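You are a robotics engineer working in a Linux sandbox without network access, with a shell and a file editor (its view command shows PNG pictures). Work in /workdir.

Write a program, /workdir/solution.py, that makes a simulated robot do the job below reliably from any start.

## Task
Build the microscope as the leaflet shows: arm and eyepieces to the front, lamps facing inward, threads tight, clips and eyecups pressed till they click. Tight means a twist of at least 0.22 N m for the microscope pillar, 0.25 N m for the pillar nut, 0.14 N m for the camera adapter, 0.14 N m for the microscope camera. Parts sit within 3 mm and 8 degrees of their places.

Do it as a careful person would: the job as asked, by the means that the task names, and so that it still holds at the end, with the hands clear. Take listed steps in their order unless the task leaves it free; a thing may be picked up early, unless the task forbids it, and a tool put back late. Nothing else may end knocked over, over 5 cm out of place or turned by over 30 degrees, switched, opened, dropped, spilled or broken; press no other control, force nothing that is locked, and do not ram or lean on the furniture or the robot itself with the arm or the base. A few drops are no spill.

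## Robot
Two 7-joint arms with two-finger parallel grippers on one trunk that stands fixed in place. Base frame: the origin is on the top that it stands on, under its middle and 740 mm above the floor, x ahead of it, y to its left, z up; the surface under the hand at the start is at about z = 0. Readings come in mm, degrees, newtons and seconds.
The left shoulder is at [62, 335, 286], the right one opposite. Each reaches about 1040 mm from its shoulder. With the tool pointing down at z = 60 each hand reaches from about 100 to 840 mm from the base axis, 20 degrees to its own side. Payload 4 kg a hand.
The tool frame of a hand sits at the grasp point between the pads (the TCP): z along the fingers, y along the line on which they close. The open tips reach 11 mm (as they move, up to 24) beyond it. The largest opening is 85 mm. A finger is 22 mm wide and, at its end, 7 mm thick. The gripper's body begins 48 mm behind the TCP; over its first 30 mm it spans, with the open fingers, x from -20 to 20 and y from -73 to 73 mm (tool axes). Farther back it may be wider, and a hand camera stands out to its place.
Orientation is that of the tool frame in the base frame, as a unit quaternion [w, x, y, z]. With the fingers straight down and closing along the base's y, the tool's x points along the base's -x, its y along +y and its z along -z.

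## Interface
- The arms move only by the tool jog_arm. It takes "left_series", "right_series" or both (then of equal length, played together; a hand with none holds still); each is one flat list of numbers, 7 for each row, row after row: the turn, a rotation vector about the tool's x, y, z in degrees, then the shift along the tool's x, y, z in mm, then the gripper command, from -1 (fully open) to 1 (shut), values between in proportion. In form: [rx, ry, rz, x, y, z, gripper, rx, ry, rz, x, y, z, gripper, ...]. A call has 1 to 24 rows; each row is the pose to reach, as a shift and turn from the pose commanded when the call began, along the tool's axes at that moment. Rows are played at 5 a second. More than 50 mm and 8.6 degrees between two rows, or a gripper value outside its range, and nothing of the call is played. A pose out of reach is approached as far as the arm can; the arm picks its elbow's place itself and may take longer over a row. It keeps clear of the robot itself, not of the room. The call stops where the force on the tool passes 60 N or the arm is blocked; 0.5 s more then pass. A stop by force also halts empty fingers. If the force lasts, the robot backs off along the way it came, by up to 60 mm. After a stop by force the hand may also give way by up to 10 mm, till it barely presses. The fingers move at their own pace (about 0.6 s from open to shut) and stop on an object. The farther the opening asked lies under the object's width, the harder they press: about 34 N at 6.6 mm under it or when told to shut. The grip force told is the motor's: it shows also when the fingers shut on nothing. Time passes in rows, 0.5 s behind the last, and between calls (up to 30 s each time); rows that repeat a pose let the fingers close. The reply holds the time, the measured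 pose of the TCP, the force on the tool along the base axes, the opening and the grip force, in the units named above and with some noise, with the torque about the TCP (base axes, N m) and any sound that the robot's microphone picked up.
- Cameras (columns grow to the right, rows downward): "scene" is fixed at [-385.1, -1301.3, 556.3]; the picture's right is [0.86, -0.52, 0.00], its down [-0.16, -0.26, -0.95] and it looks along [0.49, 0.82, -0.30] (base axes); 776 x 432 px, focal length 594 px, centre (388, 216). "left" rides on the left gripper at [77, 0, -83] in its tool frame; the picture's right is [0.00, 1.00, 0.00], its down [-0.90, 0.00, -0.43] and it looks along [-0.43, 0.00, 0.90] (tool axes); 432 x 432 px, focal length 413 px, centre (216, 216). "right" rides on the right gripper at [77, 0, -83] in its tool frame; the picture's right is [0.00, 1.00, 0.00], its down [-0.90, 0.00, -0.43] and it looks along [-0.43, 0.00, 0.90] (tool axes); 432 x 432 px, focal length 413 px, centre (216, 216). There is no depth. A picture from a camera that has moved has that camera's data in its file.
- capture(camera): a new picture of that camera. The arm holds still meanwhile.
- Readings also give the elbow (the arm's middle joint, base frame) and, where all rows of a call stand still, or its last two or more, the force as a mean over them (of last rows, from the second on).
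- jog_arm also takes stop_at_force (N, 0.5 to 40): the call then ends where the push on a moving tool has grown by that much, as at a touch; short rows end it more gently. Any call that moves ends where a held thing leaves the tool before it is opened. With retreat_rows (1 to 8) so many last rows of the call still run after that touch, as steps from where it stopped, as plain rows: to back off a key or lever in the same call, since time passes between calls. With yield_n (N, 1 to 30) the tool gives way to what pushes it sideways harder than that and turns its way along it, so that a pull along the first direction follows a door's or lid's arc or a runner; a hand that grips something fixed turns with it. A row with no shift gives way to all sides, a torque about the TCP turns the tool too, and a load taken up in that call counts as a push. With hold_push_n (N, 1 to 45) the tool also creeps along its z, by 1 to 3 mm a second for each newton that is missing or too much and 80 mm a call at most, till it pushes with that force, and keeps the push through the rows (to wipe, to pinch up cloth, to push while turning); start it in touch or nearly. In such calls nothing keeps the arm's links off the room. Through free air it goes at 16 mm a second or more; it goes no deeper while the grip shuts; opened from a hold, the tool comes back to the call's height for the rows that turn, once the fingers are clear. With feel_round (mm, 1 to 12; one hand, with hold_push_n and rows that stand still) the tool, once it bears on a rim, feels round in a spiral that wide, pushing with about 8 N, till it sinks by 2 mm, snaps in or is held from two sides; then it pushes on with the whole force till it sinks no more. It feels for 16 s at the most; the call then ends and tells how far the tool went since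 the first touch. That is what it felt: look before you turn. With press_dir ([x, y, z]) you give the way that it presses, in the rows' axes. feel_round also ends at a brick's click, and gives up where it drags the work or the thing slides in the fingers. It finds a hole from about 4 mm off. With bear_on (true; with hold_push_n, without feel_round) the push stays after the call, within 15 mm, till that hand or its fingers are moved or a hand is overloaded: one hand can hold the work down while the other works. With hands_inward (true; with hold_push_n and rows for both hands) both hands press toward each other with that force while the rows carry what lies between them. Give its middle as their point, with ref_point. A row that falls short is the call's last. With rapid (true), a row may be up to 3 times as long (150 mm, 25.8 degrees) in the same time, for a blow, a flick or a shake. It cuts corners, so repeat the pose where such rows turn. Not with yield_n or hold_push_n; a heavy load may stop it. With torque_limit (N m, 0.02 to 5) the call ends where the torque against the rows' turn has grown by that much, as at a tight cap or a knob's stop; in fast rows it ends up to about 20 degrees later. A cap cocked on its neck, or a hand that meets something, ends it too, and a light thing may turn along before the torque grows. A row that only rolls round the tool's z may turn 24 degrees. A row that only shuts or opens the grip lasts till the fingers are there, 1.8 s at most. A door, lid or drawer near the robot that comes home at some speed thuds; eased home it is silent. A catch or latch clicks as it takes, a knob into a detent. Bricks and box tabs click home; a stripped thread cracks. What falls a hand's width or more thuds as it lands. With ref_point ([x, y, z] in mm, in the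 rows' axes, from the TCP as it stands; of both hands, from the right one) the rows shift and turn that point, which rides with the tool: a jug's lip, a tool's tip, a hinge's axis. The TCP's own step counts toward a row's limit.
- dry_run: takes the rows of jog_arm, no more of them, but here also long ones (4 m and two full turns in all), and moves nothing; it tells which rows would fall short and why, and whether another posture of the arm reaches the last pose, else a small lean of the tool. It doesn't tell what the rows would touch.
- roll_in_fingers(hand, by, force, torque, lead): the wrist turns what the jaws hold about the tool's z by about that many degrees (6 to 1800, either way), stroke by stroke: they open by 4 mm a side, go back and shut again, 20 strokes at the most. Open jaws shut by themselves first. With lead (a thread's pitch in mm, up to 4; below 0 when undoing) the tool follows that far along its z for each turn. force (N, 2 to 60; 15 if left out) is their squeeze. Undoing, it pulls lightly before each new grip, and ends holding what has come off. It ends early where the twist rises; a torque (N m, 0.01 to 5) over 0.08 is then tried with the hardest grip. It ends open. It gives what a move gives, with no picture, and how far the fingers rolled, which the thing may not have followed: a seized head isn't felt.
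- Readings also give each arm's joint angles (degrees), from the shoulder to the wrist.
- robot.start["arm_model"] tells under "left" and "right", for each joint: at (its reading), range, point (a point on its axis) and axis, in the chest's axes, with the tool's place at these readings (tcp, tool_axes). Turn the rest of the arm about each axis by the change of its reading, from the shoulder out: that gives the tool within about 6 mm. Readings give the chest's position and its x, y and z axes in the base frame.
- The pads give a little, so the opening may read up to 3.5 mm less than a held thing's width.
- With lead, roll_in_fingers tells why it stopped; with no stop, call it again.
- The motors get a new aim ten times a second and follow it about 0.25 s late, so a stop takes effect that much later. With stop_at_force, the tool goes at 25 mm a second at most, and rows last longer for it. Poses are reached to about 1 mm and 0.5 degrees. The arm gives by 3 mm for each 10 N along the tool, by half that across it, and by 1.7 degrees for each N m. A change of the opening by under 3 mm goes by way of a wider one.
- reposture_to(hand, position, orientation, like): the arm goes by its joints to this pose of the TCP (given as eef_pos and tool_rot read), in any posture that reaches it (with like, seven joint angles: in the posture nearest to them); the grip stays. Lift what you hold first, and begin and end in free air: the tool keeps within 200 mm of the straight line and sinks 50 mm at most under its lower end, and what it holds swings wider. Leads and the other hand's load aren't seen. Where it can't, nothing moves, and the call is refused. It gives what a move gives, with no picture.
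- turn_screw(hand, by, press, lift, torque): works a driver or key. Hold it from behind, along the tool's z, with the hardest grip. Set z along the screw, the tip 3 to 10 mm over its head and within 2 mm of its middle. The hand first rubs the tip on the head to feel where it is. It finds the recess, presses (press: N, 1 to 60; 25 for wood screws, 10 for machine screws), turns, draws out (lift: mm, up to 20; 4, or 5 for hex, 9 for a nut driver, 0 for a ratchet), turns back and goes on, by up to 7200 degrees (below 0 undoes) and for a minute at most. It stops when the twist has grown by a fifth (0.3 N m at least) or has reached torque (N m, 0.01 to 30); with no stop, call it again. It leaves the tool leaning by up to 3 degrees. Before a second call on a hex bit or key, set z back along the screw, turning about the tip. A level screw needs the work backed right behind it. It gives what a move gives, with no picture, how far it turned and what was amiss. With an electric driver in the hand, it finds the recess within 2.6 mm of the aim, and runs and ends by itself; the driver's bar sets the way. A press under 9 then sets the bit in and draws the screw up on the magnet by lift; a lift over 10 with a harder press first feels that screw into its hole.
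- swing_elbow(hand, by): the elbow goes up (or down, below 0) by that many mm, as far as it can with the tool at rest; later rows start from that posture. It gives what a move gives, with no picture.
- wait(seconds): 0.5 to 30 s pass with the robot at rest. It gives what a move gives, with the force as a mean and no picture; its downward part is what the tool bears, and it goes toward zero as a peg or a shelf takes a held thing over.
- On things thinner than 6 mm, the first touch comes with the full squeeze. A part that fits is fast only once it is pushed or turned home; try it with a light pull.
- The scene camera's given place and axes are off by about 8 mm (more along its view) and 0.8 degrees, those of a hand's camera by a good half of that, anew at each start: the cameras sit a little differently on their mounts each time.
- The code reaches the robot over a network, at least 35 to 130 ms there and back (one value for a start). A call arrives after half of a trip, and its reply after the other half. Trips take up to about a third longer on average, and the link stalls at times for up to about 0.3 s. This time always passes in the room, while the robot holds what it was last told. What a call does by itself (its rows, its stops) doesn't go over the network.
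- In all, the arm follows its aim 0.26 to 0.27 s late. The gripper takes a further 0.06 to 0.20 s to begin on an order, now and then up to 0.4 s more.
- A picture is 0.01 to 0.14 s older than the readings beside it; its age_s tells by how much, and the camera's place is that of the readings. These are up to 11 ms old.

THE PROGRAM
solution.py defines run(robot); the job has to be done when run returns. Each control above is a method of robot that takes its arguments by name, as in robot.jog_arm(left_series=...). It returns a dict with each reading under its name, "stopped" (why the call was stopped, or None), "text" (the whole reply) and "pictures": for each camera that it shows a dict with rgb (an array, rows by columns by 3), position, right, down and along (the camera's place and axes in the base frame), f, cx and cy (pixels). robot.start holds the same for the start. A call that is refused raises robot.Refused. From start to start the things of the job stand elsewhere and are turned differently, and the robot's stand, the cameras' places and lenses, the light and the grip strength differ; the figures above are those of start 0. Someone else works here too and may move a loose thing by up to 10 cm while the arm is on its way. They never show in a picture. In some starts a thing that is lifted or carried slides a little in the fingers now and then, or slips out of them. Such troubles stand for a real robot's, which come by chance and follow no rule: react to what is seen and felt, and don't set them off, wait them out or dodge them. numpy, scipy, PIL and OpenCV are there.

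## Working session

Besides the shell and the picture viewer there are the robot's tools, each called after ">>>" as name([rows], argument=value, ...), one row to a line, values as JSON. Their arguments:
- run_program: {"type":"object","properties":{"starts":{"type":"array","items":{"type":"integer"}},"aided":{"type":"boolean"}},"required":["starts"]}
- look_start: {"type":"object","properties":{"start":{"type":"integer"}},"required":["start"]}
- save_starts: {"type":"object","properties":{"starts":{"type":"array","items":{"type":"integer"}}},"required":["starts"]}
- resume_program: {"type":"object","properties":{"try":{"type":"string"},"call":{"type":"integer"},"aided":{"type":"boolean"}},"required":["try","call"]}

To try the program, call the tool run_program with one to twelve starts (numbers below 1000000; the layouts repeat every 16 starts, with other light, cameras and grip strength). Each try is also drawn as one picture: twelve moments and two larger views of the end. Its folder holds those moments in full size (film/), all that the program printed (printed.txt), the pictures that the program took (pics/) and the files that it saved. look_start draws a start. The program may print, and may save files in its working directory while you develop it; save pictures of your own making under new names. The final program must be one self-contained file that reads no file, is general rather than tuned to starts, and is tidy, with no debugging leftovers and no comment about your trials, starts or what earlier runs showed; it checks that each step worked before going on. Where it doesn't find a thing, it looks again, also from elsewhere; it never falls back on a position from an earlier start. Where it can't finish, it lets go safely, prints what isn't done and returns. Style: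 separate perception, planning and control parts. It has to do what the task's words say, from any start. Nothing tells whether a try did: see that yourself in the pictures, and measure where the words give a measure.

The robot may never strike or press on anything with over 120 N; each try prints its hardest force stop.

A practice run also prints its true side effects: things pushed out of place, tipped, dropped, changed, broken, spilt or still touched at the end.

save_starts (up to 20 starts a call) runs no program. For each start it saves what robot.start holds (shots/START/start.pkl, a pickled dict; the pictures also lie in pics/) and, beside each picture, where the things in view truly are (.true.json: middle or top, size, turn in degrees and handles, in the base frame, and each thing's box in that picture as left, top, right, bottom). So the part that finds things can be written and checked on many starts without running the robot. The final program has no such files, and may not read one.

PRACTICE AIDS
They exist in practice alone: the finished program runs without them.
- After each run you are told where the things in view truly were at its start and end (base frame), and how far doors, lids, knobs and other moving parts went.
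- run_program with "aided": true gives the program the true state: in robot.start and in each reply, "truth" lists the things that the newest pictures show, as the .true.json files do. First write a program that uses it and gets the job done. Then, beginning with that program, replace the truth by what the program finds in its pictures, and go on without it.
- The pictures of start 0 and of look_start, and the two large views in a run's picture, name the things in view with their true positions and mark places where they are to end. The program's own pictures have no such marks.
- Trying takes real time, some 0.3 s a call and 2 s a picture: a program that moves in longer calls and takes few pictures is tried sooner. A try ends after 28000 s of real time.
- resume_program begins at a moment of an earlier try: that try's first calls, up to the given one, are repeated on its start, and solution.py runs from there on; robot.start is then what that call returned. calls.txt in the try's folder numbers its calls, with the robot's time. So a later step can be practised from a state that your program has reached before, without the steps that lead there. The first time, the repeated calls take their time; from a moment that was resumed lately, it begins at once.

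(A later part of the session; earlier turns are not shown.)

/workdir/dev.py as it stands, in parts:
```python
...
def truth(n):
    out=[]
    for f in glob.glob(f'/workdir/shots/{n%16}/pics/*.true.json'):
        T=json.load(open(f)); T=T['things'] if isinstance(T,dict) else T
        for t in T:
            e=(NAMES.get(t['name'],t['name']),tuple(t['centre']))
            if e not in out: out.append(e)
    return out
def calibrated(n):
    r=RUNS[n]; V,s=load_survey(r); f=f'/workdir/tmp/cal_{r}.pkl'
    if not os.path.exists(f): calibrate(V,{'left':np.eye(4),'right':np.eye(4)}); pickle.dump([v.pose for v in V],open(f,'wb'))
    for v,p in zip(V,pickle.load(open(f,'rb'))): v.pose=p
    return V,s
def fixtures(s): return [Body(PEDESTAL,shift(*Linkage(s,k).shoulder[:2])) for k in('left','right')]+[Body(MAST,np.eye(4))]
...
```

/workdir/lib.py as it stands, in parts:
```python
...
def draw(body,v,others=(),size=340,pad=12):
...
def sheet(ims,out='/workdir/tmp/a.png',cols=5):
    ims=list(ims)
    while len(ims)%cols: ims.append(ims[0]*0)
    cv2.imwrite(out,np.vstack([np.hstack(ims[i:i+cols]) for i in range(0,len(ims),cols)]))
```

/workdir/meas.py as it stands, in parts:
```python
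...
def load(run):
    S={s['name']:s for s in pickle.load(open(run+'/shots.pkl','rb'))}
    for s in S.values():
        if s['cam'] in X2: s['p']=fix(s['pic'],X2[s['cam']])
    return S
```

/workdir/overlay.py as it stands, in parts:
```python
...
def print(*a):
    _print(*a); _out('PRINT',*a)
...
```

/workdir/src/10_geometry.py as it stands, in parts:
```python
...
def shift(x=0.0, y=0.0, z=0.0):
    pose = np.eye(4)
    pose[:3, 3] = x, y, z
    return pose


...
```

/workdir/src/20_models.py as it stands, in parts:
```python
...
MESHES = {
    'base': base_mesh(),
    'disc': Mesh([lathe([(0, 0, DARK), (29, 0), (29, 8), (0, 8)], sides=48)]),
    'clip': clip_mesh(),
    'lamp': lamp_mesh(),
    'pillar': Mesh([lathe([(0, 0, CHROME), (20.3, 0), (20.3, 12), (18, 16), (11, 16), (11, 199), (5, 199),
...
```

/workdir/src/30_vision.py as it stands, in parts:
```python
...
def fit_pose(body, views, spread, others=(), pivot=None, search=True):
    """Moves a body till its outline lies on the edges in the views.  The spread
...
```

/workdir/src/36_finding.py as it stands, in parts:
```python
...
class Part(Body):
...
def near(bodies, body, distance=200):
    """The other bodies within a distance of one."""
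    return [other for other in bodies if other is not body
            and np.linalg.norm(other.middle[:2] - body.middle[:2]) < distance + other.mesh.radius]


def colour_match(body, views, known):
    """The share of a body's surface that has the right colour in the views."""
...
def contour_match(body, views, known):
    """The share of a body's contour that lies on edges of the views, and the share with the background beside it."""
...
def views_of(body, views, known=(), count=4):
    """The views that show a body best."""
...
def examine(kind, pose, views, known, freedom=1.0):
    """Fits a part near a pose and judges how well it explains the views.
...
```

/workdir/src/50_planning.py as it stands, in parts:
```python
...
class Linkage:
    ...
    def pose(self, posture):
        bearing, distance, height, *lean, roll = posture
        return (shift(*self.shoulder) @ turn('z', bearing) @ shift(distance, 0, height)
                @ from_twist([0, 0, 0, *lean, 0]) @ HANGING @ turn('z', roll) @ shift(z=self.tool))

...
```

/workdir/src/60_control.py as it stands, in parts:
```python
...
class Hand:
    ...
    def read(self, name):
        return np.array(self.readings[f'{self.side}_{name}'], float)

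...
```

```bash
cd /workdir; cat src/60_control.py src/62_crew.py
```

```text
# ======================================================================
# Control
# ======================================================================

class Trouble(Exception):
    """Something didn't go as planned."""


class OutOfReach(Trouble):
    """No hand can get at a part."""


class NotFound(Trouble):
    """A search of the whole desk hasn't shown a part."""


def spaced(poses, count):
    return [poses[i] for i in np.unique(np.linspace(0, len(poses) - 1, count).astype(int))]


def paced(poses, stride, swing):
    """Poses along a path, one for each row, that start and end gently."""
    costs = [max(distance / stride, angle / swing) for distance, angle in map(gap, poses, poses[1:])]
    marks = np.r_[0, np.cumsum(costs)] + 1e-9 * np.arange(len(poses))
    count = int(np.ceil(marks[-1] + (1.2 if marks[-1] > 1 else 0)))
    paces = np.minimum(np.minimum(np.arange(count), np.arange(count)[::-1]) * 0.6 + 0.4, 1)
    places = np.interp(np.cumsum(paces) / paces.sum() * marks[-1], marks, np.arange(len(poses)))
    return [between(poses[i], poses[i + 1], place - i) for place in places for i in [min(int(place), len(poses) - 2)]]


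class Hand:
    """An arm with its gripper and its camera."""

    GIVE = np.array([0.15, 0.15, 0.3])      # mm for each N along the tool's axes

    def __init__(self, robot, readings, sounds, side):
        self.robot, self.readings, self.sounds, self.side = robot, readings, sounds, side
        self.linkage = Linkage(robot.start, side)
        self.mount = inverse(self.pose) @ View(robot.start['pictures'][side], side).told
        self.mount_error = np.eye(4)
        self.command = -1.0
        self.came_from = self.pose

    def read(self, name):
        return np.array(self.readings[f'{self.side}_{name}'], float)

    @property
    def pose(self):
        return make_pose(Rotation.from_quat(np.roll(self.read('tool_rot'), -1)).as_matrix(), self.read('eef_pos'))

    @property
    def width(self):
        return float(self.read('width'))

    @property
    def roll(self):
        return self.read('joint angles')[6] * self.linkage.signs[6]

    def deflection(self, force):
        """How far a force on the tool moves it."""
        axes = self.pose[:3, :3]
        return axes @ (self.GIVE * (force @ axes))

    def call(self, control, **arguments):
        reply = getattr(self.robot, control)(**arguments)
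        self.readings.update(reply)
        self.sounds += re.findall('snap|click|pop', str(reply.get('sound') or reply.get('heard') or ''))
        return reply

    def series(self, moves, commands=None):
        """The rows for some moves, with turns that go on past half a turn."""
        values, last = [], np.zeros(3)
        for move, command in zip(moves, commands or itertools.repeat(self.command)):
            offset, rotation = np.split(to_twist(move), 2)
            last = min(rotation, rotation - 360 * unit(rotation), key=lambda vector: np.linalg.norm(vector - last))
            values += [*last, *offset, command]
        return {f'{self.side}_series': [float(value) for value in values]}

    def play(self, poses, widths=None, **options):
        """Plays a row for each pose, with the fingers at some widths or as they were last aimed.
        Returns why the rows were stopped, or None."""
        origin = self.pose
        commands = [self.aim_fingers(width) for width in widths] if widths else [self.command] * len(poses)
        for first in range(0, len(poses), 23):
            chunk = slice(first, first + 23)
            stopped = self.call('jog_arm', **self.series(inverse(origin) @ poses[chunk], commands[chunk]), **options)['stopped']
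            if stopped:
                return stopped
            origin = poses[chunk][-1]
        return None

    def reaches(self, poses):
        """Whether the arm could go through some poses."""
        try:
            return 'fall short' not in self.robot.dry_run(**self.series(inverse(self.pose) @ poses))['text']
        except self.robot.Refused:
            return False

    def follow(self, poses, stride=46.0, **options):
        return self.play(paced(poses, stride, 8.0), **options)

    def glide(self, goal, stride=46.0, **options):
        return self.follow([self.pose, goal], stride, **options)

    def slide(self, vector, stride=46.0, **options):
        """Moves by a vector given in the base frame."""
        return self.glide(shift(*vector) @ self.pose, stride, **options)

    def twist(self, centre, degrees, pace, **options):
        """Turns clockwise about the upright line through a point."""
        shares = np.linspace(0, 1, int(np.ceil(abs(degrees) / pace)) + 1)[1:]
        return self.play([shift(*centre[:2]) @ turn('z', -degrees * share) @ shift(*-centre[:2]) @ self.pose
                          for share in shares], **options)

    def press(self, direction, force):
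        self.play([self.pose] * 4, hold_push_n=force, press_dir=(direction @ self.pose[:3, :3]).tolist())

    def bear_down(self, force):
        """Presses down till the force is reached, also if the fingers first slide along what they hold."""
        for _ in range(4):
            self.press(-UP, force)
            if self.read('ft_force')[2] > 0.85 * force:
                break

    def rest(self):
        """Waits a moment, and returns the mean force on the tool."""
        self.call('wait', seconds=0.5)
        return self.read('mean force')

    def torque_about(self, centre):
        """The torque on the tool about the upright line through a point."""
        return np.cross(self.pose[:3, 3] - centre, self.read('ft_force'))[2] / 1000 + self.read('torque')[2]

    def settle(self, goal, tolerance=0.4):
        """Trims the pose till it is at the goal."""
        self.rest()
        for _ in range(3):
            distance, angle = gap(self.pose, goal)
            if distance < tolerance and angle < 0.3:
                break
            self.glide(goal)

    def aim_fingers(self, width):
        """Sets the opening that the fingers take during the next move."""
        self.command = float(np.clip(1 - width / 42.5, -1, 1))
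        return self.command

    def set_opening(self, width):
        self.aim_fingers(width)
        self.play([self.pose] * 2)
        for _ in range(4):
            before = self.width
            self.rest()
            if abs(self.width - before) < 0.7:
                break

    def look(self):
        for _ in range(4):
            before = self.pose
            self.rest()
            if gap(before, self.pose)[0] < 0.5:
                break
        picture = self.robot.capture(camera=self.side)['pictures'][self.side]
        fingers = Body(Mesh([block(*box, DARK) for box in finger_boxes(self.width)]), self.pose)
        return View(picture, self.side, self.mount_error, [fingers])

    def reposture(self, goal):
        rotation = np.roll(Rotation.from_matrix(goal[:3, :3]).as_quat(), 1)
        self.call('reposture_to', hand=self.side, position=goal[:3, 3].tolist(), orientation=rotation.tolist(),
                  like=(self.linkage.joints(goal) * self.linkage.signs).tolist())

    @property
    def contorted(self):
        """Whether the arm has got into another kind of posture than the one that the plans count on."""
        return abs(wrap(self.read('joint angles')[0] - self.linkage.joints(self.pose)[0] * self.linkage.signs[0])) > 60

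    def raise_elbow(self):
        """Brings the elbow back up if it has swung aside."""
        joints = self.linkage.joints(self.pose)
        if np.linalg.norm(self.read('elbow') - self.linkage.elbow(joints)) > 60:
            self.call('swing_elbow', hand=self.side, by=300)


class Crew:
    """Both arms at the desk.  One moves and looks while the other waits out of its way."""

    PARKS = {'left': (35, 330, 400, 0, 0, 0), 'right': (-80, 400, 380, 0, 0, 0)}
    HUBS = {'left': (-15, 400, 420, 0, 0, 0), 'right': (10, 400, 420, 0, 0, 0)}

    # For the parts that show their places well: how far they may have shifted and turned,
    # and how many pixels of their outline it takes to tell.
    PLAY = {'base': (1.2, 0.4, 150), 'clip': (0.7, 6, 80), 'arm': (1.2, 2, 500), 'zoom': (1.0, 0, 250),
            'head': (1.2, 6, 500), 'camera': (0.7, 4, 150)}

    def __init__(self, robot):
        readings, self.refusal = dict(robot.start), robot.Refused
        self.sounds, self.offsets = [], itertools.cycle((40, -50, 90, 0))
        self.hands = {side: Hand(robot, readings, self.sounds, side) for side in self.PARKS}
        self.parks = {side: hand.linkage.pose(self.PARKS[side]) for side, hand in self.hands.items()}
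        self.desk = Desk([hand.linkage.shoulder for hand in self.hands.values()])
        self.planner = Planner({side: hand.linkage for side, hand in self.hands.items()},
                               {side: hand.mount for side, hand in self.hands.items()})

    def other(self, hand):
        return self.hands['left' if hand.side == 'right' else 'right']

    def heard_last(self, *sounds):
        return bool(self.sounds) and self.sounds[-1] in sounds

    def room(self, side, without=(), clutter=True, slack=0.0):
        """What an arm must keep clear of."""
        other = self.other(self.hands[side])
        return Room([arm_cloud(other.linkage, self.parks[other.side]), self.desk.back_wall(),
                     self.desk.clutter[:None if clutter else 0], *(body.cloud for body in self.desk.things(without))], slack)

    def rooms(self, without=(), clutter=True, slack=0.0):
        return {side: self.room(side, without, clutter, slack) for side in self.hands}

    def stops(self, part, wish, keep_off=(), held=False):
        """Stations on free places at which a part may be put down, as near to a wish as may be.
        For a part that is held already there are more turns, and as a last resort the way it was found."""
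        rests = [part.mesh.toppled(np.array(side, float)) for side in STEADY_SIDES[part.kind]]
        fees = [2.5 if rest[2, 2] > 0.999 else 4.0 if SYMMETRY[part.kind] else 5.5 for rest in rests]
        stations = []
        for rest, fee in [*zip(rests, fees), *[(part.pose, 15.0)] * held]:
            points = apply(rest, part.mesh.cloud)
            rest = shift(*-apply(rest, part.mesh.middle)[:2], -points[:, 2].min()) @ rest
            radius = np.linalg.norm(apply(rest, part.mesh.cloud)[:, :2 if fee < 15 else 3], axis=1).max()
            period = SYMMETRY[part.kind] if rest[2, 2] > 0.999 and not held else 360
            stations += [Station(shift(*place) @ turn('z', yaw) @ rest, 40 * UP, fee=fee + rank / 20)
                         for rank, place in enumerate(self.desk.places_near(wish, radius, keep_off))
                         for yaw in range(0, period, 45) or (0,)]
        return stations

    def route(self, hand, start, goal, boxes, without=(), loaded=False):
        """The poses of a clear way for a hand, or None."""
        routers = (Router(hand.linkage, self.room(hand.side, without, clutter), boxes, start, goal) for clutter in (True, False))
        return next(filter(None, (router.find(loaded) for router in routers)), None)

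    def passage(self, hand, goal, boxes, loaded=False):
        """A clear way from where a hand is.  If the arm can't follow the nearest one, it leads
        back to where the hand came from or through the free air ahead, where that helps."""
        nearest = self.route(hand, hand.pose, goal, boxes, loaded=loaded)
        if nearest and hand.reaches(spaced(nearest, 20)):
            return nearest
        hub = hand.linkage.pose(self.HUBS[hand.side])
        for stops in ([hand.came_from], [hub], [hand.came_from, hub]):
            legs = [self.route(hand, a, b, boxes) for a, b in zip([hand.pose, *stops], [*stops, goal])]
            if all(legs) and hand.reaches(spaced(sum(legs, []), 23)):
                log('detour', hand.side, len(stops), stops[0] is hub)  #DEV
                return sum(legs, [])
        log('no passage', hand.side, bool(nearest), hand.robot.last_text)  #DEV
        return nearest

    def travel(self, hand, goal, load=None):
        """Takes a hand, with the bounds of its load, to a pose, over the things in between."""
        if goal is not self.parks[hand.side]:
            self.park(self.other(hand))
        boxes = hand_boxes(85) if load is None else np.vstack([hand_boxes(hand.width), load])
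        for _ in range(3):
            if load is None and hand.contorted:
                self.untwist(hand)
            route = self.passage(hand, goal, boxes, loaded=load is not None)
            if route is None:
                raise Trouble('there is no clear way for the arm')
            stopped = hand.follow(route)
            if stopped:
                raise Trouble(f'the {hand.side} arm was stopped: {stopped}')
            hand.raise_elbow()
            distance, angle = gap(hand.pose, goal)
            if distance < 8 and angle < 4:
                hand.came_from = route[0] if gap(route[0], goal)[0] > 100 else hand.came_from
                return
            log('short', hand.side, distance, angle, hand.read('joint angles'), hand.readings['text'][-300:])  #DEV
        self.planner.shunned.append((hand.side, goal @ shift(z=STAND_OFF), 3.0))
        raise Trouble(f'the {hand.side} arm fell short of its goal')

    def untwist(self, hand):
        """Brings an arm back to its usual kind of posture, if it can get high enough over the things round it."""
        high = hand.linkage.pose((hand.linkage.posture(self.parks[hand.side])[0], 400, 480, 0, 0, 0))
        points = np.vstack([self.desk.clutter, *(part.cloud for part in self.desk.parts)])
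        top = points[np.linalg.norm(points[:, :2] - hand.pose[:2, 3], axis=1) < 400, 2].max(initial=0)
        if hand.pose[2, 3] < top + 100:
            hand.follow(self.route(hand, hand.pose, shift(z=top + 120 - hand.pose[2, 3]) @ hand.pose, hand_boxes(85))
                        or [hand.pose] * 2)
        log('untwist', hand.side, hand.pose[:3, 3], top, hand.read('joint angles'))  #DEV
        if hand.pose[2, 3] > top + 70:
            with contextlib.suppress(self.refusal):
                hand.reposture(high)

    def park(self, hand):
        if gap(hand.pose, self.parks[hand.side])[0] > 20:
            self.travel(hand, self.parks[hand.side])

    def get_ready(self):
        """Brings both arms to their waiting places with the elbows up, and notes how hard they grip."""
        for hand in self.hands.values():
            hand.slide((390 - hand.pose[2, 3]) * UP)
        forces = []
        for side in ('right', 'left'):
            hand = self.hands[side]
            try:
                hand.reposture(self.parks[side])
            except hand.robot.Refused:
                self.park(hand)
            hand.set_opening(0)
            forces.append(float(hand.read('finger_force')))
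            hand.aim_fingers(85)
        self.planner.strength = max(forces)
        log('strength', forces)  #DEV

    def look_at(self, target, distance, slant, roll, sides=None, earlier=()):
        """A view of a target in a list, which is empty if no arm can take it."""
        target = np.array(target, float)
        options = [(*self.planner.viewpoint(side, self.room(side), target, distance, slant, roll, earlier), side)
                   for side in sides or self.hands]
        cost, pose, side = min(options, key=lambda option: option[0])
        if cost > 3.5:
            log('no viewpoint', target, distance, slant, roll, cost)  #DEV
            return []
        self.hands[side].aim_fingers(85)
        try:
            self.travel(self.hands[side], pose)
        except Trouble as trouble:
            print(f'A look is left out: {trouble}.')
            return []
        return [self.hands[side].look()]

    def survey(self, offset=0):
        """Views of the whole desk, row by row, and of its front edge."""
        views = []
        for side, rows, edge in (('left', (290, 100, -90), [(50, -150)]),
                                 ('right', (-850, -660, -470, -280), [(50, 150), (0, -560)])):
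            for number, y in enumerate(rows):
                way = 1 if number % 2 else -1
                for x, slant, roll in [(130, 22, -45), (330, 10, 0), (530, 0, 45)][::-way]:
                    views += self.look_at((x + offset / 3, y - offset, 0), 470, slant, roll * way, [side])
            for x, y in edge:
                views += self.look_at((x, y + offset / 3, 0), 470, 0, offset / 2, [side])
        return views

    def calibrate(self, views):
        errors = calibrate(views, {side: hand.mount_error for side, hand in self.hands.items()})
        for side, hand in self.hands.items():
            hand.mount_error = errors[side]
            log('mount', side, to_twist(errors[side]))  #DEV

    def take_stock(self):
        """Finds the parts, and finds from close looks at the bare desk how the cameras sit."""
        views = self.survey()
        self.calibrate(views)
        self.desk.take_stock(views)
        log_parts(self.desk, views)  #DEV
        if self.desk.missing():
            views += self.survey(offset=80)
            self.calibrate(views)
            self.desk.take_stock(views)
            log_parts(self.desk, views)  #DEV
        for side in ('right', 'left'):
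            for place in self.bare_places(side)[:4]:
                close = [view for roll in (-70, 0, 70) for view in self.look_at(place, 190, 25.5, roll, [side])]
                views += close
                if len(close) == 3:
                    break
        self.calibrate(views)
        if 'base' not in self.desk.built:
            raise Trouble('the base is not to be seen')
        self.locate('base', views_of(self.desk.built['base'], views, count=8), loose=True)

    def bare_places(self, side):
        """Free places of the desk, first those that an arm reaches with ease."""
        shoulder = self.hands[side].linkage.shoulder
        places = [np.r_[place, 0] for radius in (90, 60) for place in sorted(
            self.desk.free_places(radius), key=lambda place: abs(np.linalg.norm(place - shoulder[:2]) - 450))]
        room = self.room(side)
        return list(itertools.islice((place for place in places if all(
            self.planner.viewpoint(side, room, place, 190, 25.5, roll)[0] < 1 for roll in (-70, 0, 70))), 4))

    def look_round(self, target, distance, rolls=(-70, 0, 70)):
        """Views of a target from several sides."""
        views = []
        for farther, slant in ((0, 20), (110, 10)):
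            for roll in rolls if len(views) < 2 else ():
                views += self.look_at(target, distance + farther, slant, roll, earlier=views)
        return views

    def locate(self, name, views, loose=False):
        """Corrects the place of a built part from views, by way of the nearest part that shows it well;
        returns whether they showed it.  If the look is loose or the fit poor, it may have moved farther."""
        desk = self.desk
        while desk.built[name].kind not in self.PLAY:
            name = STEP_OF[name].onto
        part, others = desk.built[name], [other for other in desk.built.values() if other is not desk.built[name]]
        play, turning, length = self.PLAY[part.kind]

        def fits(mesh, scale, yaws):
            return [fit_pose(Body(mesh, part.pose @ turn('z', yaw * turning)), views, [scale * play] * 2 + [0, 0, 0, turning],
                             others, part.pose) for yaw in yaws if views]

        fit = max(fits(LANDMARKS[part.kind], 1, [0]), key=lambda fit: fit.support, default=Fit(part.pose, 0, 0))
        if loose or fit.support < 0.45:
            wider = max(fits(LANDMARKS[part.kind], 2, (0, -2.5, 2.5, -5, 5)), key=lambda fit: fit.support, default=fit)
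            fit = wider if wider.support > fit.support + 0.05 else fit
        log('locate', name, to_twist(inverse(part.pose) @ fit.pose), fit.support, round(fit.length), keep=views and (Body(LANDMARKS[part.kind], fit.pose), *views))  #DEV
        if fit.length > length and fit.support > 0.33:
            desk.move_built(name, fit.pose)
            return True
        if fit.length > length and name == 'base' and fits(part.mesh, 2, [0])[0].support < 0.33:
            desk.base_in_doubt = True
            raise Trouble('the base is not where it was')
        return False

    def find_base(self):
        """Looks for the base, and for what is built on it, round where it was."""
        desk, base = self.desk, self.desk.built['base']
        views = self.look_round(base.middle, 480)
        known = desk.things(desk.built.values())
        volume = Volume(views, base.middle[:2] - 260, base.middle[:2] + 260, known)
        guesses = [base.pose, *(pose for _, pose in volume.candidates('base', np.eye(4), True, 8))]
        fits = [fit_pose(Body(base.mesh, pose), views, [3, 3, 0, 0, 0, 2], known) for pose in guesses]
        best = max(fits, key=lambda fit: fit.support - gap(fit.pose, base.pose)[1] / 1000)
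        log('find base', to_twist(inverse(base.pose) @ best.pose), best.support)  #DEV
        if best.support > 0.35:
            desk.move_built('base', best.pose)
        desk.base_in_doubt = False
        self.locate('base', views, loose=True)
        top = list(desk.built)[-1]
        self.locate(top, self.look_round(desk.built[top].middle, 280, (-45, 45)), loose=True)

    def find_in_guide(self, step, seat, least=Desk.LIKELY):
        """A part that was lost near its seat and is in the guide there, or None.  One that lies beside it is noted."""
        desk = self.desk
        if not desk.lost or np.linalg.norm(desk.lost[-1][:2] - seat[:2, 3]) > 130:
            return None
        views = self.look_round(apply(seat, MESHES[step.kind].middle), 200 + MESHES[step.kind].radius)
        heights = np.arange(0, min(step.mouth, 24) + 1, 2.0)
        yaws = range(-30, 31, 15) if step.kind in ('clip', 'arm', 'head', 'camera') else (0,)
        part = max((examine(step.kind, seat @ shift(z=z) @ turn('z', yaw), views, desk.things(), 0.3)
                    for z in heights for yaw in yaws), key=lambda part: part.quality)
        offset = to_twist(inverse(seat) @ part.pose)
        log('in guide', offset, part.quality, keep=views and (part, *views))  #DEV
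        if part.quality < least or np.linalg.norm(offset[:2]) > 4:
            desk.search_on_top(views, seat[:3, 3], 70, np.inf)
            return None
        desk.parts.append(part)
        desk.lost.pop()
        return part

    def find_missing(self):
        """Looks for the missing parts: round where they were last, then on the base, then all over the desk."""
        desk = self.desk
        while desk.lost:
            place = desk.lost.pop()
            if desk.missing():
                views = self.look_round(place * [1, 1, 0], 430)
                desk.review(views)
                desk.search_near(views, place, 220)
                log_parts(desk, views)  #DEV
        if desk.missing():
            stage = apply(desk.built['base'].pose, 25 * UP)
            desk.search_on_top(self.look_round(stage, 250), stage, 140, 45)
        if desk.missing():
            views = self.survey(next(self.offsets))
            desk.review(views)
            desk.take_stock(views)
            desk.lost.clear()
            if desk.missing():
                desk.mistakes.clear()
            log_parts(desk, views)  #DEV

    def inspect(self, part):
        """Takes a close look at a part that lies askew or was poorly seen, and finds it anew."""
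        views = self.look_round(part.middle, 200 + part.mesh.radius)
        if len(views) > 1:
            self.desk.forget(part)
            self.desk.search_near(views, part.middle, 40 + part.mesh.radius, [part])
            log_parts(self.desk, views, part.kind)  #DEV
            if self.desk.missing()[part.kind]:
                self.desk.mistakes.append(part)
                self.desk.doubted.append(part.middle)
                raise Trouble(f'the {part.kind} is not where it seemed to be')
            self.desk.lost.pop()
            part = [other for other in self.desk.parts if other.kind == part.kind][-1]
        return part
```

```bash
cd /workdir; cat src/64_fitter.py
```

```text
@dataclass
class Hold:
    """A part in a hand: the grasp, the part's pose in the tool frame, and how the hand's camera shows it."""
    hand: Hand
    part: Part
    grasp: Grasp
    opening: float
    load: np.ndarray
    imprint: Imprint = None
    target: Station = None      # where the part is to go, as long as it isn't in its guide

    @property
    def body(self):
        return Body(self.part.mesh, self.hand.pose @ self.load)

    @property
    def empty(self):
        return self.hand.width < 2.5 and not self.grasp.grip.thin

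    @property
    def present_grasp(self):
        grasp = copy.copy(self.grasp)
        grasp.pose = inverse(self.load)
        return grasp

    def tool_for(self, pose):
        return pose @ inverse(self.load)

    def height_over(self, goal):
        return (inverse(goal) @ self.body.pose)[2, 3]


class Carrier:
    """Takes parts, carries them and puts them down."""

    SLOW, BRISK = 1.2, 5.0      # mm for each row, where a touch is and isn't expected

    def __init__(self, crew):
        self.crew, self.desk, self.planner = crew, crew.desk, crew.planner
        self.hold = self.last_view = None
        self.tare = np.zeros(3)

    def failing_berth(self, transfer):
        """The berth of a transfer to which there is no route that the arm can follow, if there is one."""
        hand, start, end = self.crew.hands[transfer.side], transfer.start, transfer.end
        self.crew.park(self.crew.other(hand))
        part, poses = start.station.part, []
        loaded = np.vstack([hand_boxes(start.grasp.grip.width), load_box(part.mesh, inverse(start.grasp.pose))])
        legs = [(start, partial(self.crew.passage, hand, start.tool @ shift(z=-STAND_OFF), hand_boxes(85))),
                (end, partial(self.crew.route, hand, shift(*start.station.way) @ start.tool,
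                              shift(*end.station.way) @ end.tool, loaded, [part], True))]
        for berth, find_route in legs[:1 if start.station is end.station else 2]:
            route = find_route()
            poses += [*spaced(route, 11), berth.tool] if route else []
            if not route or not hand.reaches(poses):
                log('not reached', transfer.side, berth is start, berth.grasp.tilt, berth.grasp.azimuth, route and hand.robot.last_text)  #DEV
                return berth
        return None

    def workable(self, plan, rooms):
        """The best transfer of a plan that the arm can follow, or None."""
        for _ in range(10):
            transfer = plan(rooms)
            failing = transfer and self.failing_berth(transfer)
            if not failing:
                log_plan(transfer)  #DEV
                return transfer
            self.planner.shunned.append((transfer.side, failing.tool, np.inf))
        return None

    def choose(self, plan, part):
        """A transfer by a plan for a part, or None.  Loose parts that are in the way are moved first."""
        for _ in range(3):
            transfer = self.workable(plan, self.crew.rooms([part]))
            if transfer or not self.make_room(plan, part):
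                break
        for slack in (0.0, 1.0, 2.0):
            transfer = transfer or self.workable(plan, self.crew.rooms([part], clutter=False, slack=slack))
        return transfer

    def make_room(self, plan, part):
        """Moves a loose part that hinders a plan to a free place; returns whether it could."""
        others = [other for other in self.desk.loose() if other is not part]
        ideal = plan(self.crew.rooms([part, *others]))
        if ideal is None:
            return False
        berths = ideal.start, ideal.end
        gaps = {other: min(berth.distance_from(other) for berth in berths) for other in others}
        for other in sorted((other for other in others if gaps[other] < 8), key=gaps.get):
            stops = self.crew.stops(other, other.middle, [apply(berth.tool, [0, 0, z]) for berth in berths for z in (0, -150)])
            transfer = self.workable(partial(self.planner.transfer, other.kind, station_of(other), [], stops),
                                     self.crew.rooms([other]))
            if transfer:
                self.take(transfer)
                self.put_down(transfer.goal)
                return True
        return False

    def plan_for(self, part, guides):
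        """The plan that brings a part to the first of some guides.  The others may serve as stops."""
        between_both = [330, np.clip((part.middle[1] + guides[0].pose[1, 3]) / 2, -250, 100)]
        stops = self.crew.stops(part, between_both) + guides[1:]
        return partial(self.planner.transfer, part.kind, station_of(part), stops, guides[:1])

    def easiest(self, kind, guides):
        """The loose part of a kind that is brought to its guide most easily."""
        def effort(part):
            transfer = self.plan_for(part, guides)(self.crew.rooms([part]))
            return transfer.cost if transfer else np.inf

        parts = [part for part in self.desk.loose() if part.kind == kind]
        if not parts:
            raise NotFound(f'the {kind} is not to be seen')
        return min(parts, key=effort) if len(parts) > 1 else parts[0]

    def fetch(self, kind, guides):
        """Takes a loose part of a kind so that it can be brought to one of the guides; returns that transfer."""
        part = self.easiest(kind, guides)
        for _ in range(5):
            if part.lean > 8 or part.quality < Desk.LIKELY:
                part = self.crew.inspect(part)
            transfer = self.choose(self.plan_for(part, guides), part)
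            if transfer is None:
                part.quality = 0
                raise Trouble(f'no hand can bring the {kind} to its place')
            self.take(transfer)
            if transfer.end.station in guides:
                self.hold.opening = transfer.end.opening
                return transfer
            self.put_down(transfer.goal)
        raise Trouble(f'the {kind} could not be handed on')

    def approach(self, transfer):
        """Brings the open hand before the part that it is to take; returns a view from there."""
        hand = self.crew.hands[transfer.side]
        hand.aim_fingers(85)
        self.crew.travel(hand, transfer.start.tool @ shift(z=-STAND_OFF))
        return hand.look()

    def take(self, transfer):
        """Looks at a part once more, grips it and lifts it."""
        station, part = transfer.start.station, transfer.start.station.part
        view = self.approach(transfer)
        self.desk.review([view], part)
        log('seen', part.kind, to_twist(inverse(station.pose) @ part.pose), part.quality, keep=(part, view))  #DEV
        if self.desk.lost or gap(station.pose, part.pose)[0] > 5:
            raise Trouble('a part has been moved')
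        self.grip(transfer)
        self.note_load()
        self.hold.target = Station(transfer.goal, transfer.end.station.way, transfer.end.station.floor)
        if self.hold.hand.slide(station.way, self.BRISK, stop_at_force=WEIGHTS[part.kind] + 7) and not self.hold.empty:
            self.desk.held = None
            raise Trouble(f'the {part.kind} did not come up freely')
        self.require_hold()

    def grip(self, transfer):
        """Comes in from the stand-off, ready to stop at a touch, and shuts the fingers on the part."""
        hand, grasp, part = self.crew.hands[transfer.side], transfer.start.grasp, transfer.start.station.part
        tool = part.pose @ grasp.pose
        before = tool @ shift(z=max(apply(inverse(grasp.pose), part.mesh.cloud)[:, 2].min(), -40) - 29)
        hand.aim_fingers(transfer.start.opening)
        self.hold = Hold(hand, part, grasp, transfer.start.opening, inverse(grasp.pose))
        hand.glide(before, 20)
        hand.settle(before, 0.8)
        self.tare = hand.read('mean force')
        if not hand.glide(tool, self.BRISK, stop_at_force=6):
            hand.settle(tool)
        elif gap(hand.pose, tool)[0] > 3:
            raise Trouble(f'the fingers met something on the way to the {part.kind}')
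        self.ease_off(1.5)
        hand.set_opening(0)
        log('grip', hand.width, hand.read('finger_force'), hand.read('mean force'), to_twist(inverse(tool) @ hand.pose))  #DEV
        if abs(hand.width - grasp.grip.width) > 4:
            raise Trouble(f'the fingers missed the {part.kind}')
        centred = to_twist(inverse(hand.pose) @ tool) * [1, 0, 1, 0, 1, 0]
        self.hold.load = from_twist(centred) @ inverse(grasp.pose)

    def note_load(self):
        """Notes that the gripped part goes with the hand from now on, and how it shows there."""
        hold = self.hold
        view = hold.hand.look()
        self.desk.held = hold.part
        hold.imprint = Imprint(hold.body, view, hold.hand.pose, hold.grasp.contact, near(self.desk.things(), hold.part, 50))
        log('in hand', to_twist(inverse(hold.load) @ hold.imprint.load), hold.imprint.support, keep=(Body(hold.part.mesh, hold.hand.pose @ hold.imprint.load), view))  #DEV

    def require_hold(self):
        if self.hold.empty:
            raise Trouble(f'the {self.hold.part.kind} has slipped out of the fingers')

    def check_hold(self):
        """Looks whether the part has slid in the fingers, and notes its new place there; returns the view."""
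        hold = self.hold
        view, tool, before = hold.hand.look(), hold.hand.pose, hold.imprint
        self.require_hold()
        others = near(self.desk.things(), hold.body, 50)
        share = before.share(view, tool, others)
        log('hold', share, hold.hand.width, keep=(hold.body, view))  #DEV
        if share < 0.3:
            hold.imprint = before.after_slide(view, tool, others)
            distance, angle = gap(*(imprint.load @ shift(*hold.grasp.contact) for imprint in (before, hold.imprint)))
            hold.load = hold.imprint.load @ inverse(before.load) @ hold.load
            log('slid', to_twist(inverse(before.load) @ hold.imprint.load), before.support, hold.imprint.support, keep=(hold.body, view))  #DEV
            print(f'The {hold.part.kind} has slid in the fingers by {distance:.0f} mm and {angle:.0f} degrees.')
            hindered = angle > 4 and hold.target and not self.berth_at([hold.target])
            if hindered or hold.imprint.support < min(0.42, 0.85 * before.support):
                raise Trouble(f'the {hold.part.kind} sits badly in the fingers')
        view.own_parts.append(hold.body)
        return view

    def berth_at(self, stations):
        """The best berth at one of some stations for the held part as it sits in the fingers, or None."""
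        hold = self.hold
        plan = partial(self.planner.delivery, hold.part.kind, hold.hand.side, hold.present_grasp, stations)
        return plan(self.crew.rooms()) or plan(self.crew.rooms(clutter=False, slack=1.0))

    def carry(self, pose):
        """Brings the held part to a pose, and returns a view from there."""
        hold = self.hold
        inject_drop(self, pose)  #DEV
        self.crew.travel(hold.hand, hold.tool_for(pose), load_box(hold.part.mesh, hold.load))
        return self.check_hold()

    def hover(self, pose):
        """Brings the held part exactly to a pose nearby; returns whether it got there without a touch."""
        hand, tool = self.hold.hand, self.hold.tool_for(pose)
        free = not hand.glide(tool, self.BRISK, stop_at_force=5)
        if free:
            hand.settle(tool)
            self.tare = hand.read('mean force')
        self.require_hold()
        return free

    def ease_off(self, push):
        """Draws back along the fingers as far as they press harder than a push."""
        hand = self.hold.hand
        excess = (hand.rest() - self.tare) @ -hand.pose[:3, 2] - push
        if excess > 0.7:
            hand.glide(hand.pose @ shift(z=-0.3 * excess))

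    def let_go(self):
        """Eases off, opens the fingers, draws back and takes a view from there."""
        hand = self.hold.hand
        self.ease_off(WEIGHTS[self.hold.part.kind] + 1.5)
        hand.set_opening(max(self.hold.opening, hand.width))
        self.hold = self.desk.held = None
        hand.glide(hand.pose @ shift(z=-STAND_OFF), 20)
        hand.set_opening(85)
        self.last_view = hand.look()

    def put_down(self, pose):
        """Lays the held part on the desk."""
        hold = self.hold
        self.carry(shift(z=35) @ pose)
        if self.hover(shift(z=5) @ pose):
            hold.hand.slide(-12 * UP, self.SLOW, stop_at_force=2.5)
        hold.part.pose, hold.opening = pose, hold.grasp.opening()
        self.let_go()
        if hold.part.plumb:
            self.desk.review([self.last_view], hold.part)
        if hold.part not in self.desk.parts:
            raise Trouble(f'the {hold.part.kind} has not stayed where it was put')

    def set_aside(self):
        """Lets the held part down on a free place till it touches, however it may sit in the fingers."""
        hold, hand = self.hold, self.hold.hand
        hand.slide(25 * unit(UP - hand.pose[:3, 2]), self.BRISK, stop_at_force=10)
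        berth = self.berth_at(self.crew.stops(hold.part, hold.body.middle, held=True))
        if berth is None:
            hold.load = inverse(hold.grasp.pose)
            berth = self.berth_at([station_of(hold.part)])
        if berth is None:
            raise Trouble(f'there is no free place for the {hold.part.kind}')
        try:
            self.crew.travel(hand, shift(z=30) @ berth.tool, load_box(hold.part.mesh, hold.load) + [-10, 10])
        except Trouble:
            self.planner.shunned.append((hand.side, berth.tool, np.inf))
            raise
        self.tare = hand.rest()
        hand.slide(-38 * UP, 2 * self.SLOW, stop_at_force=3)
        hold.part.pose, hold.opening = hold.body.pose, berth.opening
        self.desk.forget(hold.part)
        self.let_go()

    def free_hand(self):
        """Ends a hold that a trouble has left.  A part that was carried has to be found anew."""
        hold = self.hold
        if hold is None:
            return
        hold.hand.rest()
        if self.desk.held is None:
            self.planner.shunned.append((hold.hand.side, hold.part.pose @ hold.grasp.pose, 1.5))
            hold.part.quality = 0
            self.let_go()
        elif hold.empty or hold.target is None:
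            hold.part.pose = hold.body.pose
            self.desk.forget(hold.part)
            self.let_go()
        else:
            self.set_aside()


class Fitter(Carrier):
    """Sets parts in their places: by feel, with a click, or on a thread."""

    LAST_STROKE = 27.0      # degrees that a stage of tightening may take

    # Where to feel for an opening, round by round, with a new look before each round.
    PROBES = [[(0, 0)], [(0, 0), *ring(1.1, 6)], [(0, 0), *ring(2.2, 12)], [(0, 0), *ring(3.3, 16)]]

    @staticmethod
    def gentleness(goal):
        """A push at a slant turns the head, so it has to be lighter."""
        return 1.0 if goal[2, 2] > 0.9 else 0.6

    def lower(self, goal, height, stride):
        """Lowers the held part along the goal's axis to a height over it; returns whether it met something."""
        hold, share = self.hold, self.gentleness(goal)
        met = hold.hand.slide(goal[:3, 2] * (height - hold.height_over(goal)), stride * share, stop_at_force=3.5 * share)
        self.require_hold()
        log('  lower', height, bool(met), to_twist(inverse(goal) @ hold.body.pose))  #DEV
        return bool(met)

    def lift(self, goal, height):
        self.hold.hand.slide(goal[:3, 2] * (height - self.hold.height_over(goal)), self.BRISK, stop_at_force=15)
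        self.require_hold()

    def give_way(self, goal):
        """Moves along with what pushes the held part sideways; returns whether there was such a push."""
        hand, axis = self.hold.hand, goal[:3, 2]
        force = hand.rest() - self.tare
        sideways = force - axis * (force @ axis)
        log('  force', force @ goal[:3, :3], 'at', to_twist(inverse(goal) @ self.hold.body.pose))  #DEV
        if np.linalg.norm(sideways) < 1.8 * self.gentleness(goal):
            return False
        hand.slide(hand.deflection(sideways) + 0.2 * unit(sideways))
        return True

    def enter(self, goal, step, offsets):
        """Feels for the opening at some offsets from the goal's axis; returns whether the held part is in it."""
        hold, highest = self.hold, step.mouth
        if not self.hover(goal @ shift(z=step.depth + 3)) or (step.lead and self.lower(goal, step.mouth + 3, self.BRISK)):
            return False
        for offset in offsets:
            if not self.hover(goal @ shift(*offset, step.mouth + 3)):
                break
            for _ in range(3):
                met = self.lower(goal, max(step.mouth - 5, step.rest - 2.5), self.SLOW)
                highest = max(highest, hold.height_over(goal))
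                inside = highest - min(2.5, 0.55 * (step.mouth - step.rest))
                if not met or hold.height_over(goal) < inside:
                    hold.target = None
                    return True
                hold.hand.press(-goal[:3, 2], 5 * self.gentleness(goal))
                if not self.give_way(goal) and hold.height_over(goal) > inside:
                    break
            self.lift(goal, step.mouth + 3)
        return False

    def seat(self, goal, rest):
        """Lowers the held part down its guide till it bears at a height over the goal."""
        hold, jams = self.hold, 0
        while jams < 9:
            self.give_way(goal)
            height = hold.height_over(goal)
            if height < rest - 6:
                break
            near_seat = height < rest + 6
            if self.lower(goal, *((min(height, rest) - 3, self.SLOW) if near_seat else (max(height - 45, rest + 4), self.BRISK))):
                hold.hand.press(-goal[:3, 2], (4 + jams) * self.gentleness(goal))
                if not self.give_way(goal) and hold.height_over(goal) < rest + 2.5:
                    return
                jams += 1
                if jams % 3 == 2:
                    self.check_hold()
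        raise Trouble(f'the {hold.part.kind} does not come to its seat')

    def click(self, goal):
        """Presses the held part ever harder till it clicks.  If nothing is heard, a light pull tells if it is fast."""
        hand = self.hold.hand
        for force in (4, 6, 8, 10, 12, 15, 18):
            if self.crew.heard_last('snap', 'click'):
                return
            hand.press(-goal[:3, 2], force)
            self.give_way(goal)
        if not self.crew.heard_last('snap', 'click'):
            self.ease_off(0)
            fast = hand.slide(2.5 * goal[:3, 2], 0.4, stop_at_force=2)
            hand.press(-goal[:3, 2], 8)
            if not fast:
                raise Trouble(f'the {self.hold.part.kind} does not click')
            self.crew.sounds.clear()

    def swivel(self, centre, degrees, torque):
        """Turns the held part clockwise about an upright axis, with no more than a twist; returns how far it went."""
        hand, turned = self.hold.hand, 0.0
        self.give_way(np.eye(4))
        before = heading(hand.pose[:3, 1])
        for _ in range(3):
            stopped = hand.twist(centre, degrees - turned, 0.8, torque_limit=torque)
            self.give_way(np.eye(4))
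            turned = wrap(before - heading(hand.pose[:3, 1]))
            log('  swivel', degrees, turned, hand.torque_about(centre), stopped)  #DEV
            if stopped or abs(degrees - turned) < 0.4:
                break
        return turned

    def follow_push(self, centre):
        """Shifts the noted centre of a thread toward where the part pushes the hand."""
        hand = self.hold.hand
        centre[:2] += 0.5 * hand.deflection(hand.read('ft_force'))[:2]

    def regrip(self, centre, back):
        """Opens the fingers, turns back about a thread, and grips the part anew where it stands at a centre."""
        hold, hand = self.hold, self.hold.hand
        hold.load, self.tare = inverse(hold.grasp.pose), np.zeros(3)
        place = shift(*centre + hand.deflection(hand.read('ft_force')))
        pace = 7 if hold.grasp.tilt else 12
        yaws = heading(hold.body.pose[:3, 0]) + np.linspace(0, back, int(np.ceil(abs(back) / pace)) + 1)
        poses = [hand.pose, *(place @ turn('z', yaw) @ hold.grasp.pose for yaw in [*yaws, yaws[-1], yaws[-1], yaws[-1]])]
        hand.play(poses, [85 if SYMMETRY[hold.part.kind] else hold.opening] * (len(poses) - 1) + [0])
        self.require_hold()
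        log('  regrip', hand.width, hand.read('finger_force'), hand.read('ft_force'), hand.pose[:3, 3] - centre)  #DEV
        self.follow_push(centre)

    def tighten(self, centre, stages):
        """Turns the held part on from stage to stage, each time with a new grip, till a twist isn't reached.
        Returns the last twist that was, or else the twist at which the fingers slipped."""
        hand, reached = self.hold.hand, 0.0
        for torque, push in stages:
            self.give_way(np.eye(4))
            before = heading(hand.pose[:3, 1])
            if push:
                hand.bear_down(push)
            stopped = hand.twist(centre, min(6 + 150 * (torque - max(reached, 0.1)), self.LAST_STROKE), 1.2,
                                 torque_limit=torque, **({'hold_push_n': push} if push else {}))
            log('  tighten', torque, bool(stopped), wrap(before - heading(hand.pose[:3, 1])), hand.read('torque'), hand.read('ft_force'), hand.pose[:3, 3] - centre, stopped)  #DEV
            if not stopped:
                return reached or min(hand.torque_about(centre), torque)
            reached = torque
            if torque < stages[-1][0]:
                self.regrip(centre, 0 if SYMMETRY[self.hold.part.kind] else wrap(before - heading(hand.pose[:3, 1])))
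        return reached

    def screw(self, goal, thread):
        """Runs the held part down its thread, slowly where that may end, and tightens it; returns the twist reached."""
        hand, centre = self.hold.hand, self.hold.body.pose[:3, 3]
        height = self.hold.height_over(goal)
        turns, height = (thread.turns, thread.start) if height > thread.start - 2.5 else (0, height)
        turned, twists, stalls = 0.0, [], 0
        while turned < 360 * (thread.turns + 2.5) and stalls < 5:
            before, room, free = hand.pose, max(90 - hand.roll, 8), 360 * turns - 70 - turned
            stroke, pace, push = (min(room, free), 10, thread.push) if free > 15 else (room, 3, thread.last_push)
            stopped = hand.twist(centre, stroke, pace, torque_limit=0.1, hold_push_n=push)
            made = wrap(heading(before[:3, 0]) - heading(hand.pose[:3, 0]) - 90) + 90
            turned, hindered = turned + made, not stopped and made < stroke - 20
            stalls = stalls + 1 if made < 25 else 0
            log('  stroke', round(turned), bool(stopped), hindered, hand.roll, self.hold.height_over(goal), hand.read('ft_force'), hand.read('torque'), hand.pose[:2, 3] - centre[:2], hindered and hand.readings['text'])  #DEV
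            self.follow_push(centre)
            centre[2] = goal[2, 3] + max(height - turned / 360 * thread.start / thread.turns, 0)
            if stopped or hindered or hand.roll > 60:
                self.regrip(centre, 90 * round((hand.roll + (0 if stopped else 90)) / 90))
            if hindered:
                hand.raise_elbow()
            if stopped:
                twists.append(self.tighten(centre, thread.stages))
                if twists[-1] >= thread.enough or sum(twist > 0.08 for twist in twists) > 2:
                    return max(twists)
                self.regrip(centre, 90 * round(hand.roll / 90))
                turned += 20
        raise Trouble(f'the {self.hold.part.kind} does not get tight')
```

```bash
cd /workdir; cat t3.py; cat dev.py; cat tmp/t7.py
```

```text
exec(open('/workdir/dev.py').read())
for n in map(int,sys.argv[1:]):
    V,s=calibrated(n); T=truth(n); t=time.time()
    D=Desk([Linkage(s,k).shoulder for k in('left','right')]); D.take_stock(V); F=D.parts
    def tag(q):
        nr=min(T,key=lambda e:np.linalg.norm(q.middle[:2]-e[1][:2])); d=np.linalg.norm(q.middle[:2]-nr[1][:2])
        return '%s %.2f'%(q.kind,q.quality)+(' L%d z%.1f'%(q.lean,q.pose[2,3]) if q.lean>5 else '')+((('' if d<3 else ' d%d'%d) if nr[0]==q.kind else ' ON-'+nr[0]) if d<30 else ' (%d,%d)'%tuple(q.middle[:2]))
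    print(n,'%.0fs'%(time.time()-t),list(D.missing()),len(D.racks),len(D.clutter),' | '.join(tag(q) for q in F if q.quality<.48 or 'ON-' in tag(q) or ' d' in tag(q) or ' L' in tag(q)))
    pickle.dump(dict(parts=[(q.kind,q.pose,q.quality) for q in F],racks=[(r.mesh is LAMP_RACK,r.pose) for r in D.racks],clutter=D.clutter,covered=D.covered),open(f'/workdir/tmp/desk_{n}.pkl','wb'))
exec(open('/workdir/lib.py').read())
import json,os
RUNS=sorted([os.path.basename(p) for p in glob.glob('/workdir/runs/02[78]_start*')],key=lambda r:int(r.split('start')[1])%16)
def load_survey(run):
    d=pickle.load(open(f'/workdir/runs/{run}/survey.pkl','rb')); out=[]
    for q in d['views']:
        T=q['told']; v=View(dict(rgb=q['rgb'],position=T[:3,3],right=T[:3,0],down=T[:3,1],along=T[:3,2],f=q["f"],cx=216,cy=216),q["side"])
        v.own_parts=[Body(Mesh([block(*b,DARK) for b in finger_boxes(q['width'])]),q['hand'])]; v.side=q['side']; v.d=q; out.append(v)
    return out,d['start']
NAMES={'microscope base':'base','stage disc':'disc','stage clip':'clip','side lamp':'lamp','microscope pillar':'pillar','riser sleeve':'sleeve','focus arm':'arm','pillar collar':'collar','pillar nut':'nut','zoom body':'zoom','viewing head':'head','relay lens':'relay','camera adapter':'adapter','microscope camera':'camera','eyepiece':'eyepiece','eyecup':'eyecup'}
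def truth(n):
    out=[]
    for f in glob.glob(f'/workdir/shots/{n%16}/pics/*.true.json'):
        T=json.load(open(f)); T=T['things'] if isinstance(T,dict) else T
        for t in T:
            e=(NAMES.get(t['name'],t['name']),tuple(t['centre']))
            if e not in out: out.append(e)
    return out
def calibrated(n):
    r=RUNS[n]; V,s=load_survey(r); f=f'/workdir/tmp/cal_{r}.pkl'
    if not os.path.exists(f): calibrate(V,{'left':np.eye(4),'right':np.eye(4)}); pickle.dump([v.pose for v in V],open(f,'wb'))
    for v,p in zip(V,pickle.load(open(f,'rb'))): v.pose=p
    return V,s
def fixtures(s): return [Body(PEDESTAL,shift(*Linkage(s,k).shoulder[:2])) for k in('left','right')]+[Body(MAST,np.eye(4))]
def ortho(v,c,r=70,z=0,size=260):
    g=np.linspace(r,-r,size); X,Y=np.meshgrid(g,g,indexing='ij')
    px=v.project(np.stack([X+c[0],Y+c[1],0*X+z],-1))[0].astype(np.float32)
    return (255*(cv2.remap(v.rgb[...,::-1].copy(),px[...,0],px[...,1],cv2.INTER_CUBIC)/255)**.8).astype(np.uint8)
def unpack(q):
    T=q['told']; v=View(dict(rgb=cv2.imdecode(q['jpg'],1),position=T[:3,3],right=T[:3,0],down=T[:3,1],along=T[:3,2],f=q['f'],cx=216,cy=216),q['side']); v.pose=q['pose']
    v.own_parts=[Body(MESHES[k] if k else Mesh([block(*b,DARK) for b in finger_boxes(w)]),p) for k,p,w in q['own']]
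    return v
def kept(run,name):
    d=pickle.load(open(glob.glob(f'/workdir/runs/{run}/keep/{name}*.pkl')[0],'rb'))
    return Body(MESHES[d['kind']],d['pose']),[unpack(q) for q in d['views']],{n:Part(MESHES[k],p,k) for n,k,p in d['built']}
def scene(run,name):
    d=pickle.load(open(f'/workdir/runs/{run}/keep/{name}.pkl','rb'))
    return [unpack(q) for q in d['views']],[Part(MESHES[k],p,k,q) for k,p,q in d['parts']],[Body(LAMP_RACK if a else DISC_RACK,p) for a,p in d['racks']]
def log(*a,**k): print(*a)
sys_argv=__import__('sys').argv
exec(open('/workdir/t5.py').read().split("if __name__")[0])
def from_state(run,name):
    job,out,desc=setup(int(run.split('start')[1])%16); S=pickle.load(open(f'/workdir/runs/{run}/state/{name}.pkl','rb')); d=job.desk
    d.parts=[Part(MESHES[k],p,k,q) for k,p,q in S['parts']]; d.built={k:d.parts[i] for k,i in S['built'].items()}
    d.racks=[Body(LAMP_RACK if a else DISC_RACK,p) for a,p in S['racks']]; d.clutter,d.covered=S['clutter'],S['covered']; job.planner.strength=S['strength']
    F=job.fitter; job.insert=lambda step,spin:job.seat_of(step)@spin; F.seat=lambda *a:None; F.let_go=lambda:None
    return job,out
```

```bash
cd /workdir; export OMP_NUM_THREADS=1; (timeout 500 python3 t3.py 0 1 2 3 4 5 6 7 > tmp/t3a.txt 2>&1 &) ; timeout 500 python3 t3.py 8 9 10 11 12 13 14 15 > tmp/t3b.txt 2>&1; sleep 10; cat tmp/t3a.txt tmp/t3b.txt
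```

```text
0 28s [] 2 14214 lamp 0.56 L90 z11.2 | relay 0.43
1 12s [] 2 17753 
2 12s [] 2 14783 
3 14s [] 2 10835 
4 14s [] 2 14035 
5 27s [] 2 15534 clip 0.89 L12 z3.2
6 16s [] 2 14287 
7 34s [] 2 16275 clip 0.65 L90 z6.4
8 28s [] 2 15897 clip 0.67 L90 z9.4
9 33s [] 2 16087 lamp 0.59 L89 z11.2
10 24s [] 2 13861 lamp 0.53 L91 z11.9
11 13s [] 2 14695 
12 45s ['relay'] 2 14081 clip 0.72 L90 z6.1 (241,84) | lamp 0.54 L101 z21.4 (412,299)
13 37s [] 2 10834 clip 0.72 L91 z6.3 | lamp 0.60 L89 z11.1
14 27s [] 2 18227 clip 0.74 L91 z6.4
15 14s [] 2 15612 
```

```bash
cd /workdir; export OMP_NUM_THREADS=1; cat > tmp/relay.py <<'EOF'
exec(open('/workdir/dev.py').read())
for n in map(int,sys.argv[1:]):
    V,s=calibrated(n); T=truth(n)
    d=pickle.load(open(f'/workdir/tmp/desk_{n}.pkl','rb'))
    parts=[Part(MESHES[k],p,k,q) for k,p,q in d['parts']]
    known=[p for p in parts if p.kind!='relay']+fixtures(s)
    r=[e for e in T if e[0]=='relay']
    pos=r[0][1] if r else [p for p in parts if p.kind=='relay'][0].middle
    p=examine('relay',shift(*pos[:2]),V,known); vs=views_of(p,V,known)
    fit=fit_pose(p,vs,[1,1,0,0,0,0],near(known,p))
    print(n,'q %.2f'%p.quality,'sup %.2f'%fit.support,'edged,free',contour_match(p,vs,known).round(2),'col %.2f'%colour_match(p,vs,known),p.pose[:2,3].round(),pos)
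    if len(sys.argv)==2: sheet([draw(p,v) for v in vs])
EOF
python3 tmp/relay.py 0 1 2 3 4 5 6 7 8 9 10 11 12 13 14 15; python3 tmp/relay.py 12; grep -n "def sheet" -A8 lib.py
```

```text
0 q 0.43 sup 0.59 edged,free [0.56 1.  ] col 0.55 [ 168. -415.] (169.0, -416.0, 13.0)
1 q 0.58 sup 0.76 edged,free [0.7 1. ] col 0.63 [ 228. -438.] (228.0, -439.0, 13.0)
2 q 0.58 sup 0.73 edged,free [0.67 1.  ] col 0.68 [  42. -216.] [  41.79 -215.85   13.  ]
3 q 0.53 sup 0.68 edged,free [0.61 1.  ] col 0.67 [ 202. -518.] (202.0, -518.0, 13.0)
4 q 0.51 sup 0.67 edged,free [0.63 1.  ] col 0.63 [ 100. -432.] (100.0, -432.0, 13.0)
5 q 0.57 sup 0.67 edged,free [0.6 1. ] col 0.61 [ 267. -489.] (267.0, -490.0, 13.0)
6 q 0.52 sup 0.68 edged,free [0.67 1.  ] col 0.61 [ 134. -178.] [ 134.16 -177.99   13.  ]
7 q 0.55 sup 0.65 edged,free [0.63 1.  ] col 0.73 [ 422. -685.] (422.0, -685.0, 13.0)
8 q 0.59 sup 0.74 edged,free [0.67 1.  ] col 0.69 [ 205. -880.] (205.0, -880.0, 13.0)
9 q 0.68 sup 0.79 edged,free [0.74 1.  ] col 0.80 [ 454. -324.] (455.0, -324.0, 13.0)
10 q 0.64 sup 0.79 edged,free [0.72 1.  ] col 0.73 [ 258. -629.] (258.0, -628.0, 13.0)
11 q 0.62 sup 0.76 edged,free [0.71 1.  ] col 0.72 [ 331. -362.] (332.0, -361.0, 13.0)
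12 q 0.39 sup 0.65 edged,free [0.5  0.99] col 0.47 [  25. -152.] (25.0, -153.0, 13.0)
13 q 0.64 sup 0.77 edged,free [0.7 1. ] col 0.76 [ 237. -720.] (237.0, -721.0, 13.0)
14 q 0.62 sup 0.78 edged,free [0.71 1.  ] col 0.69 [ 258. -626.] (258.0, -626.0, 13.0)
15 q 0.53 sup 0.74 edged,free [0.65 1.  ] col 0.58 [ 274. -292.] (274.0, -292.0, 13.0)
12 q 0.39 sup 0.65 edged,free [0.5  0.99] col 0.47 [  25. -152.] (25.0, -153.0, 13.0)
18:def sheet(ims,out='/workdir/tmp/a.png',cols=5):
19-    ims=list(ims)
20-    while len(ims)%cols: ims.append(ims[0]*0)
21-    cv2.imwrite(out,np.vstack([np.hstack(ims[i:i+cols]) for i in range(0,len(ims),cols)]))
```

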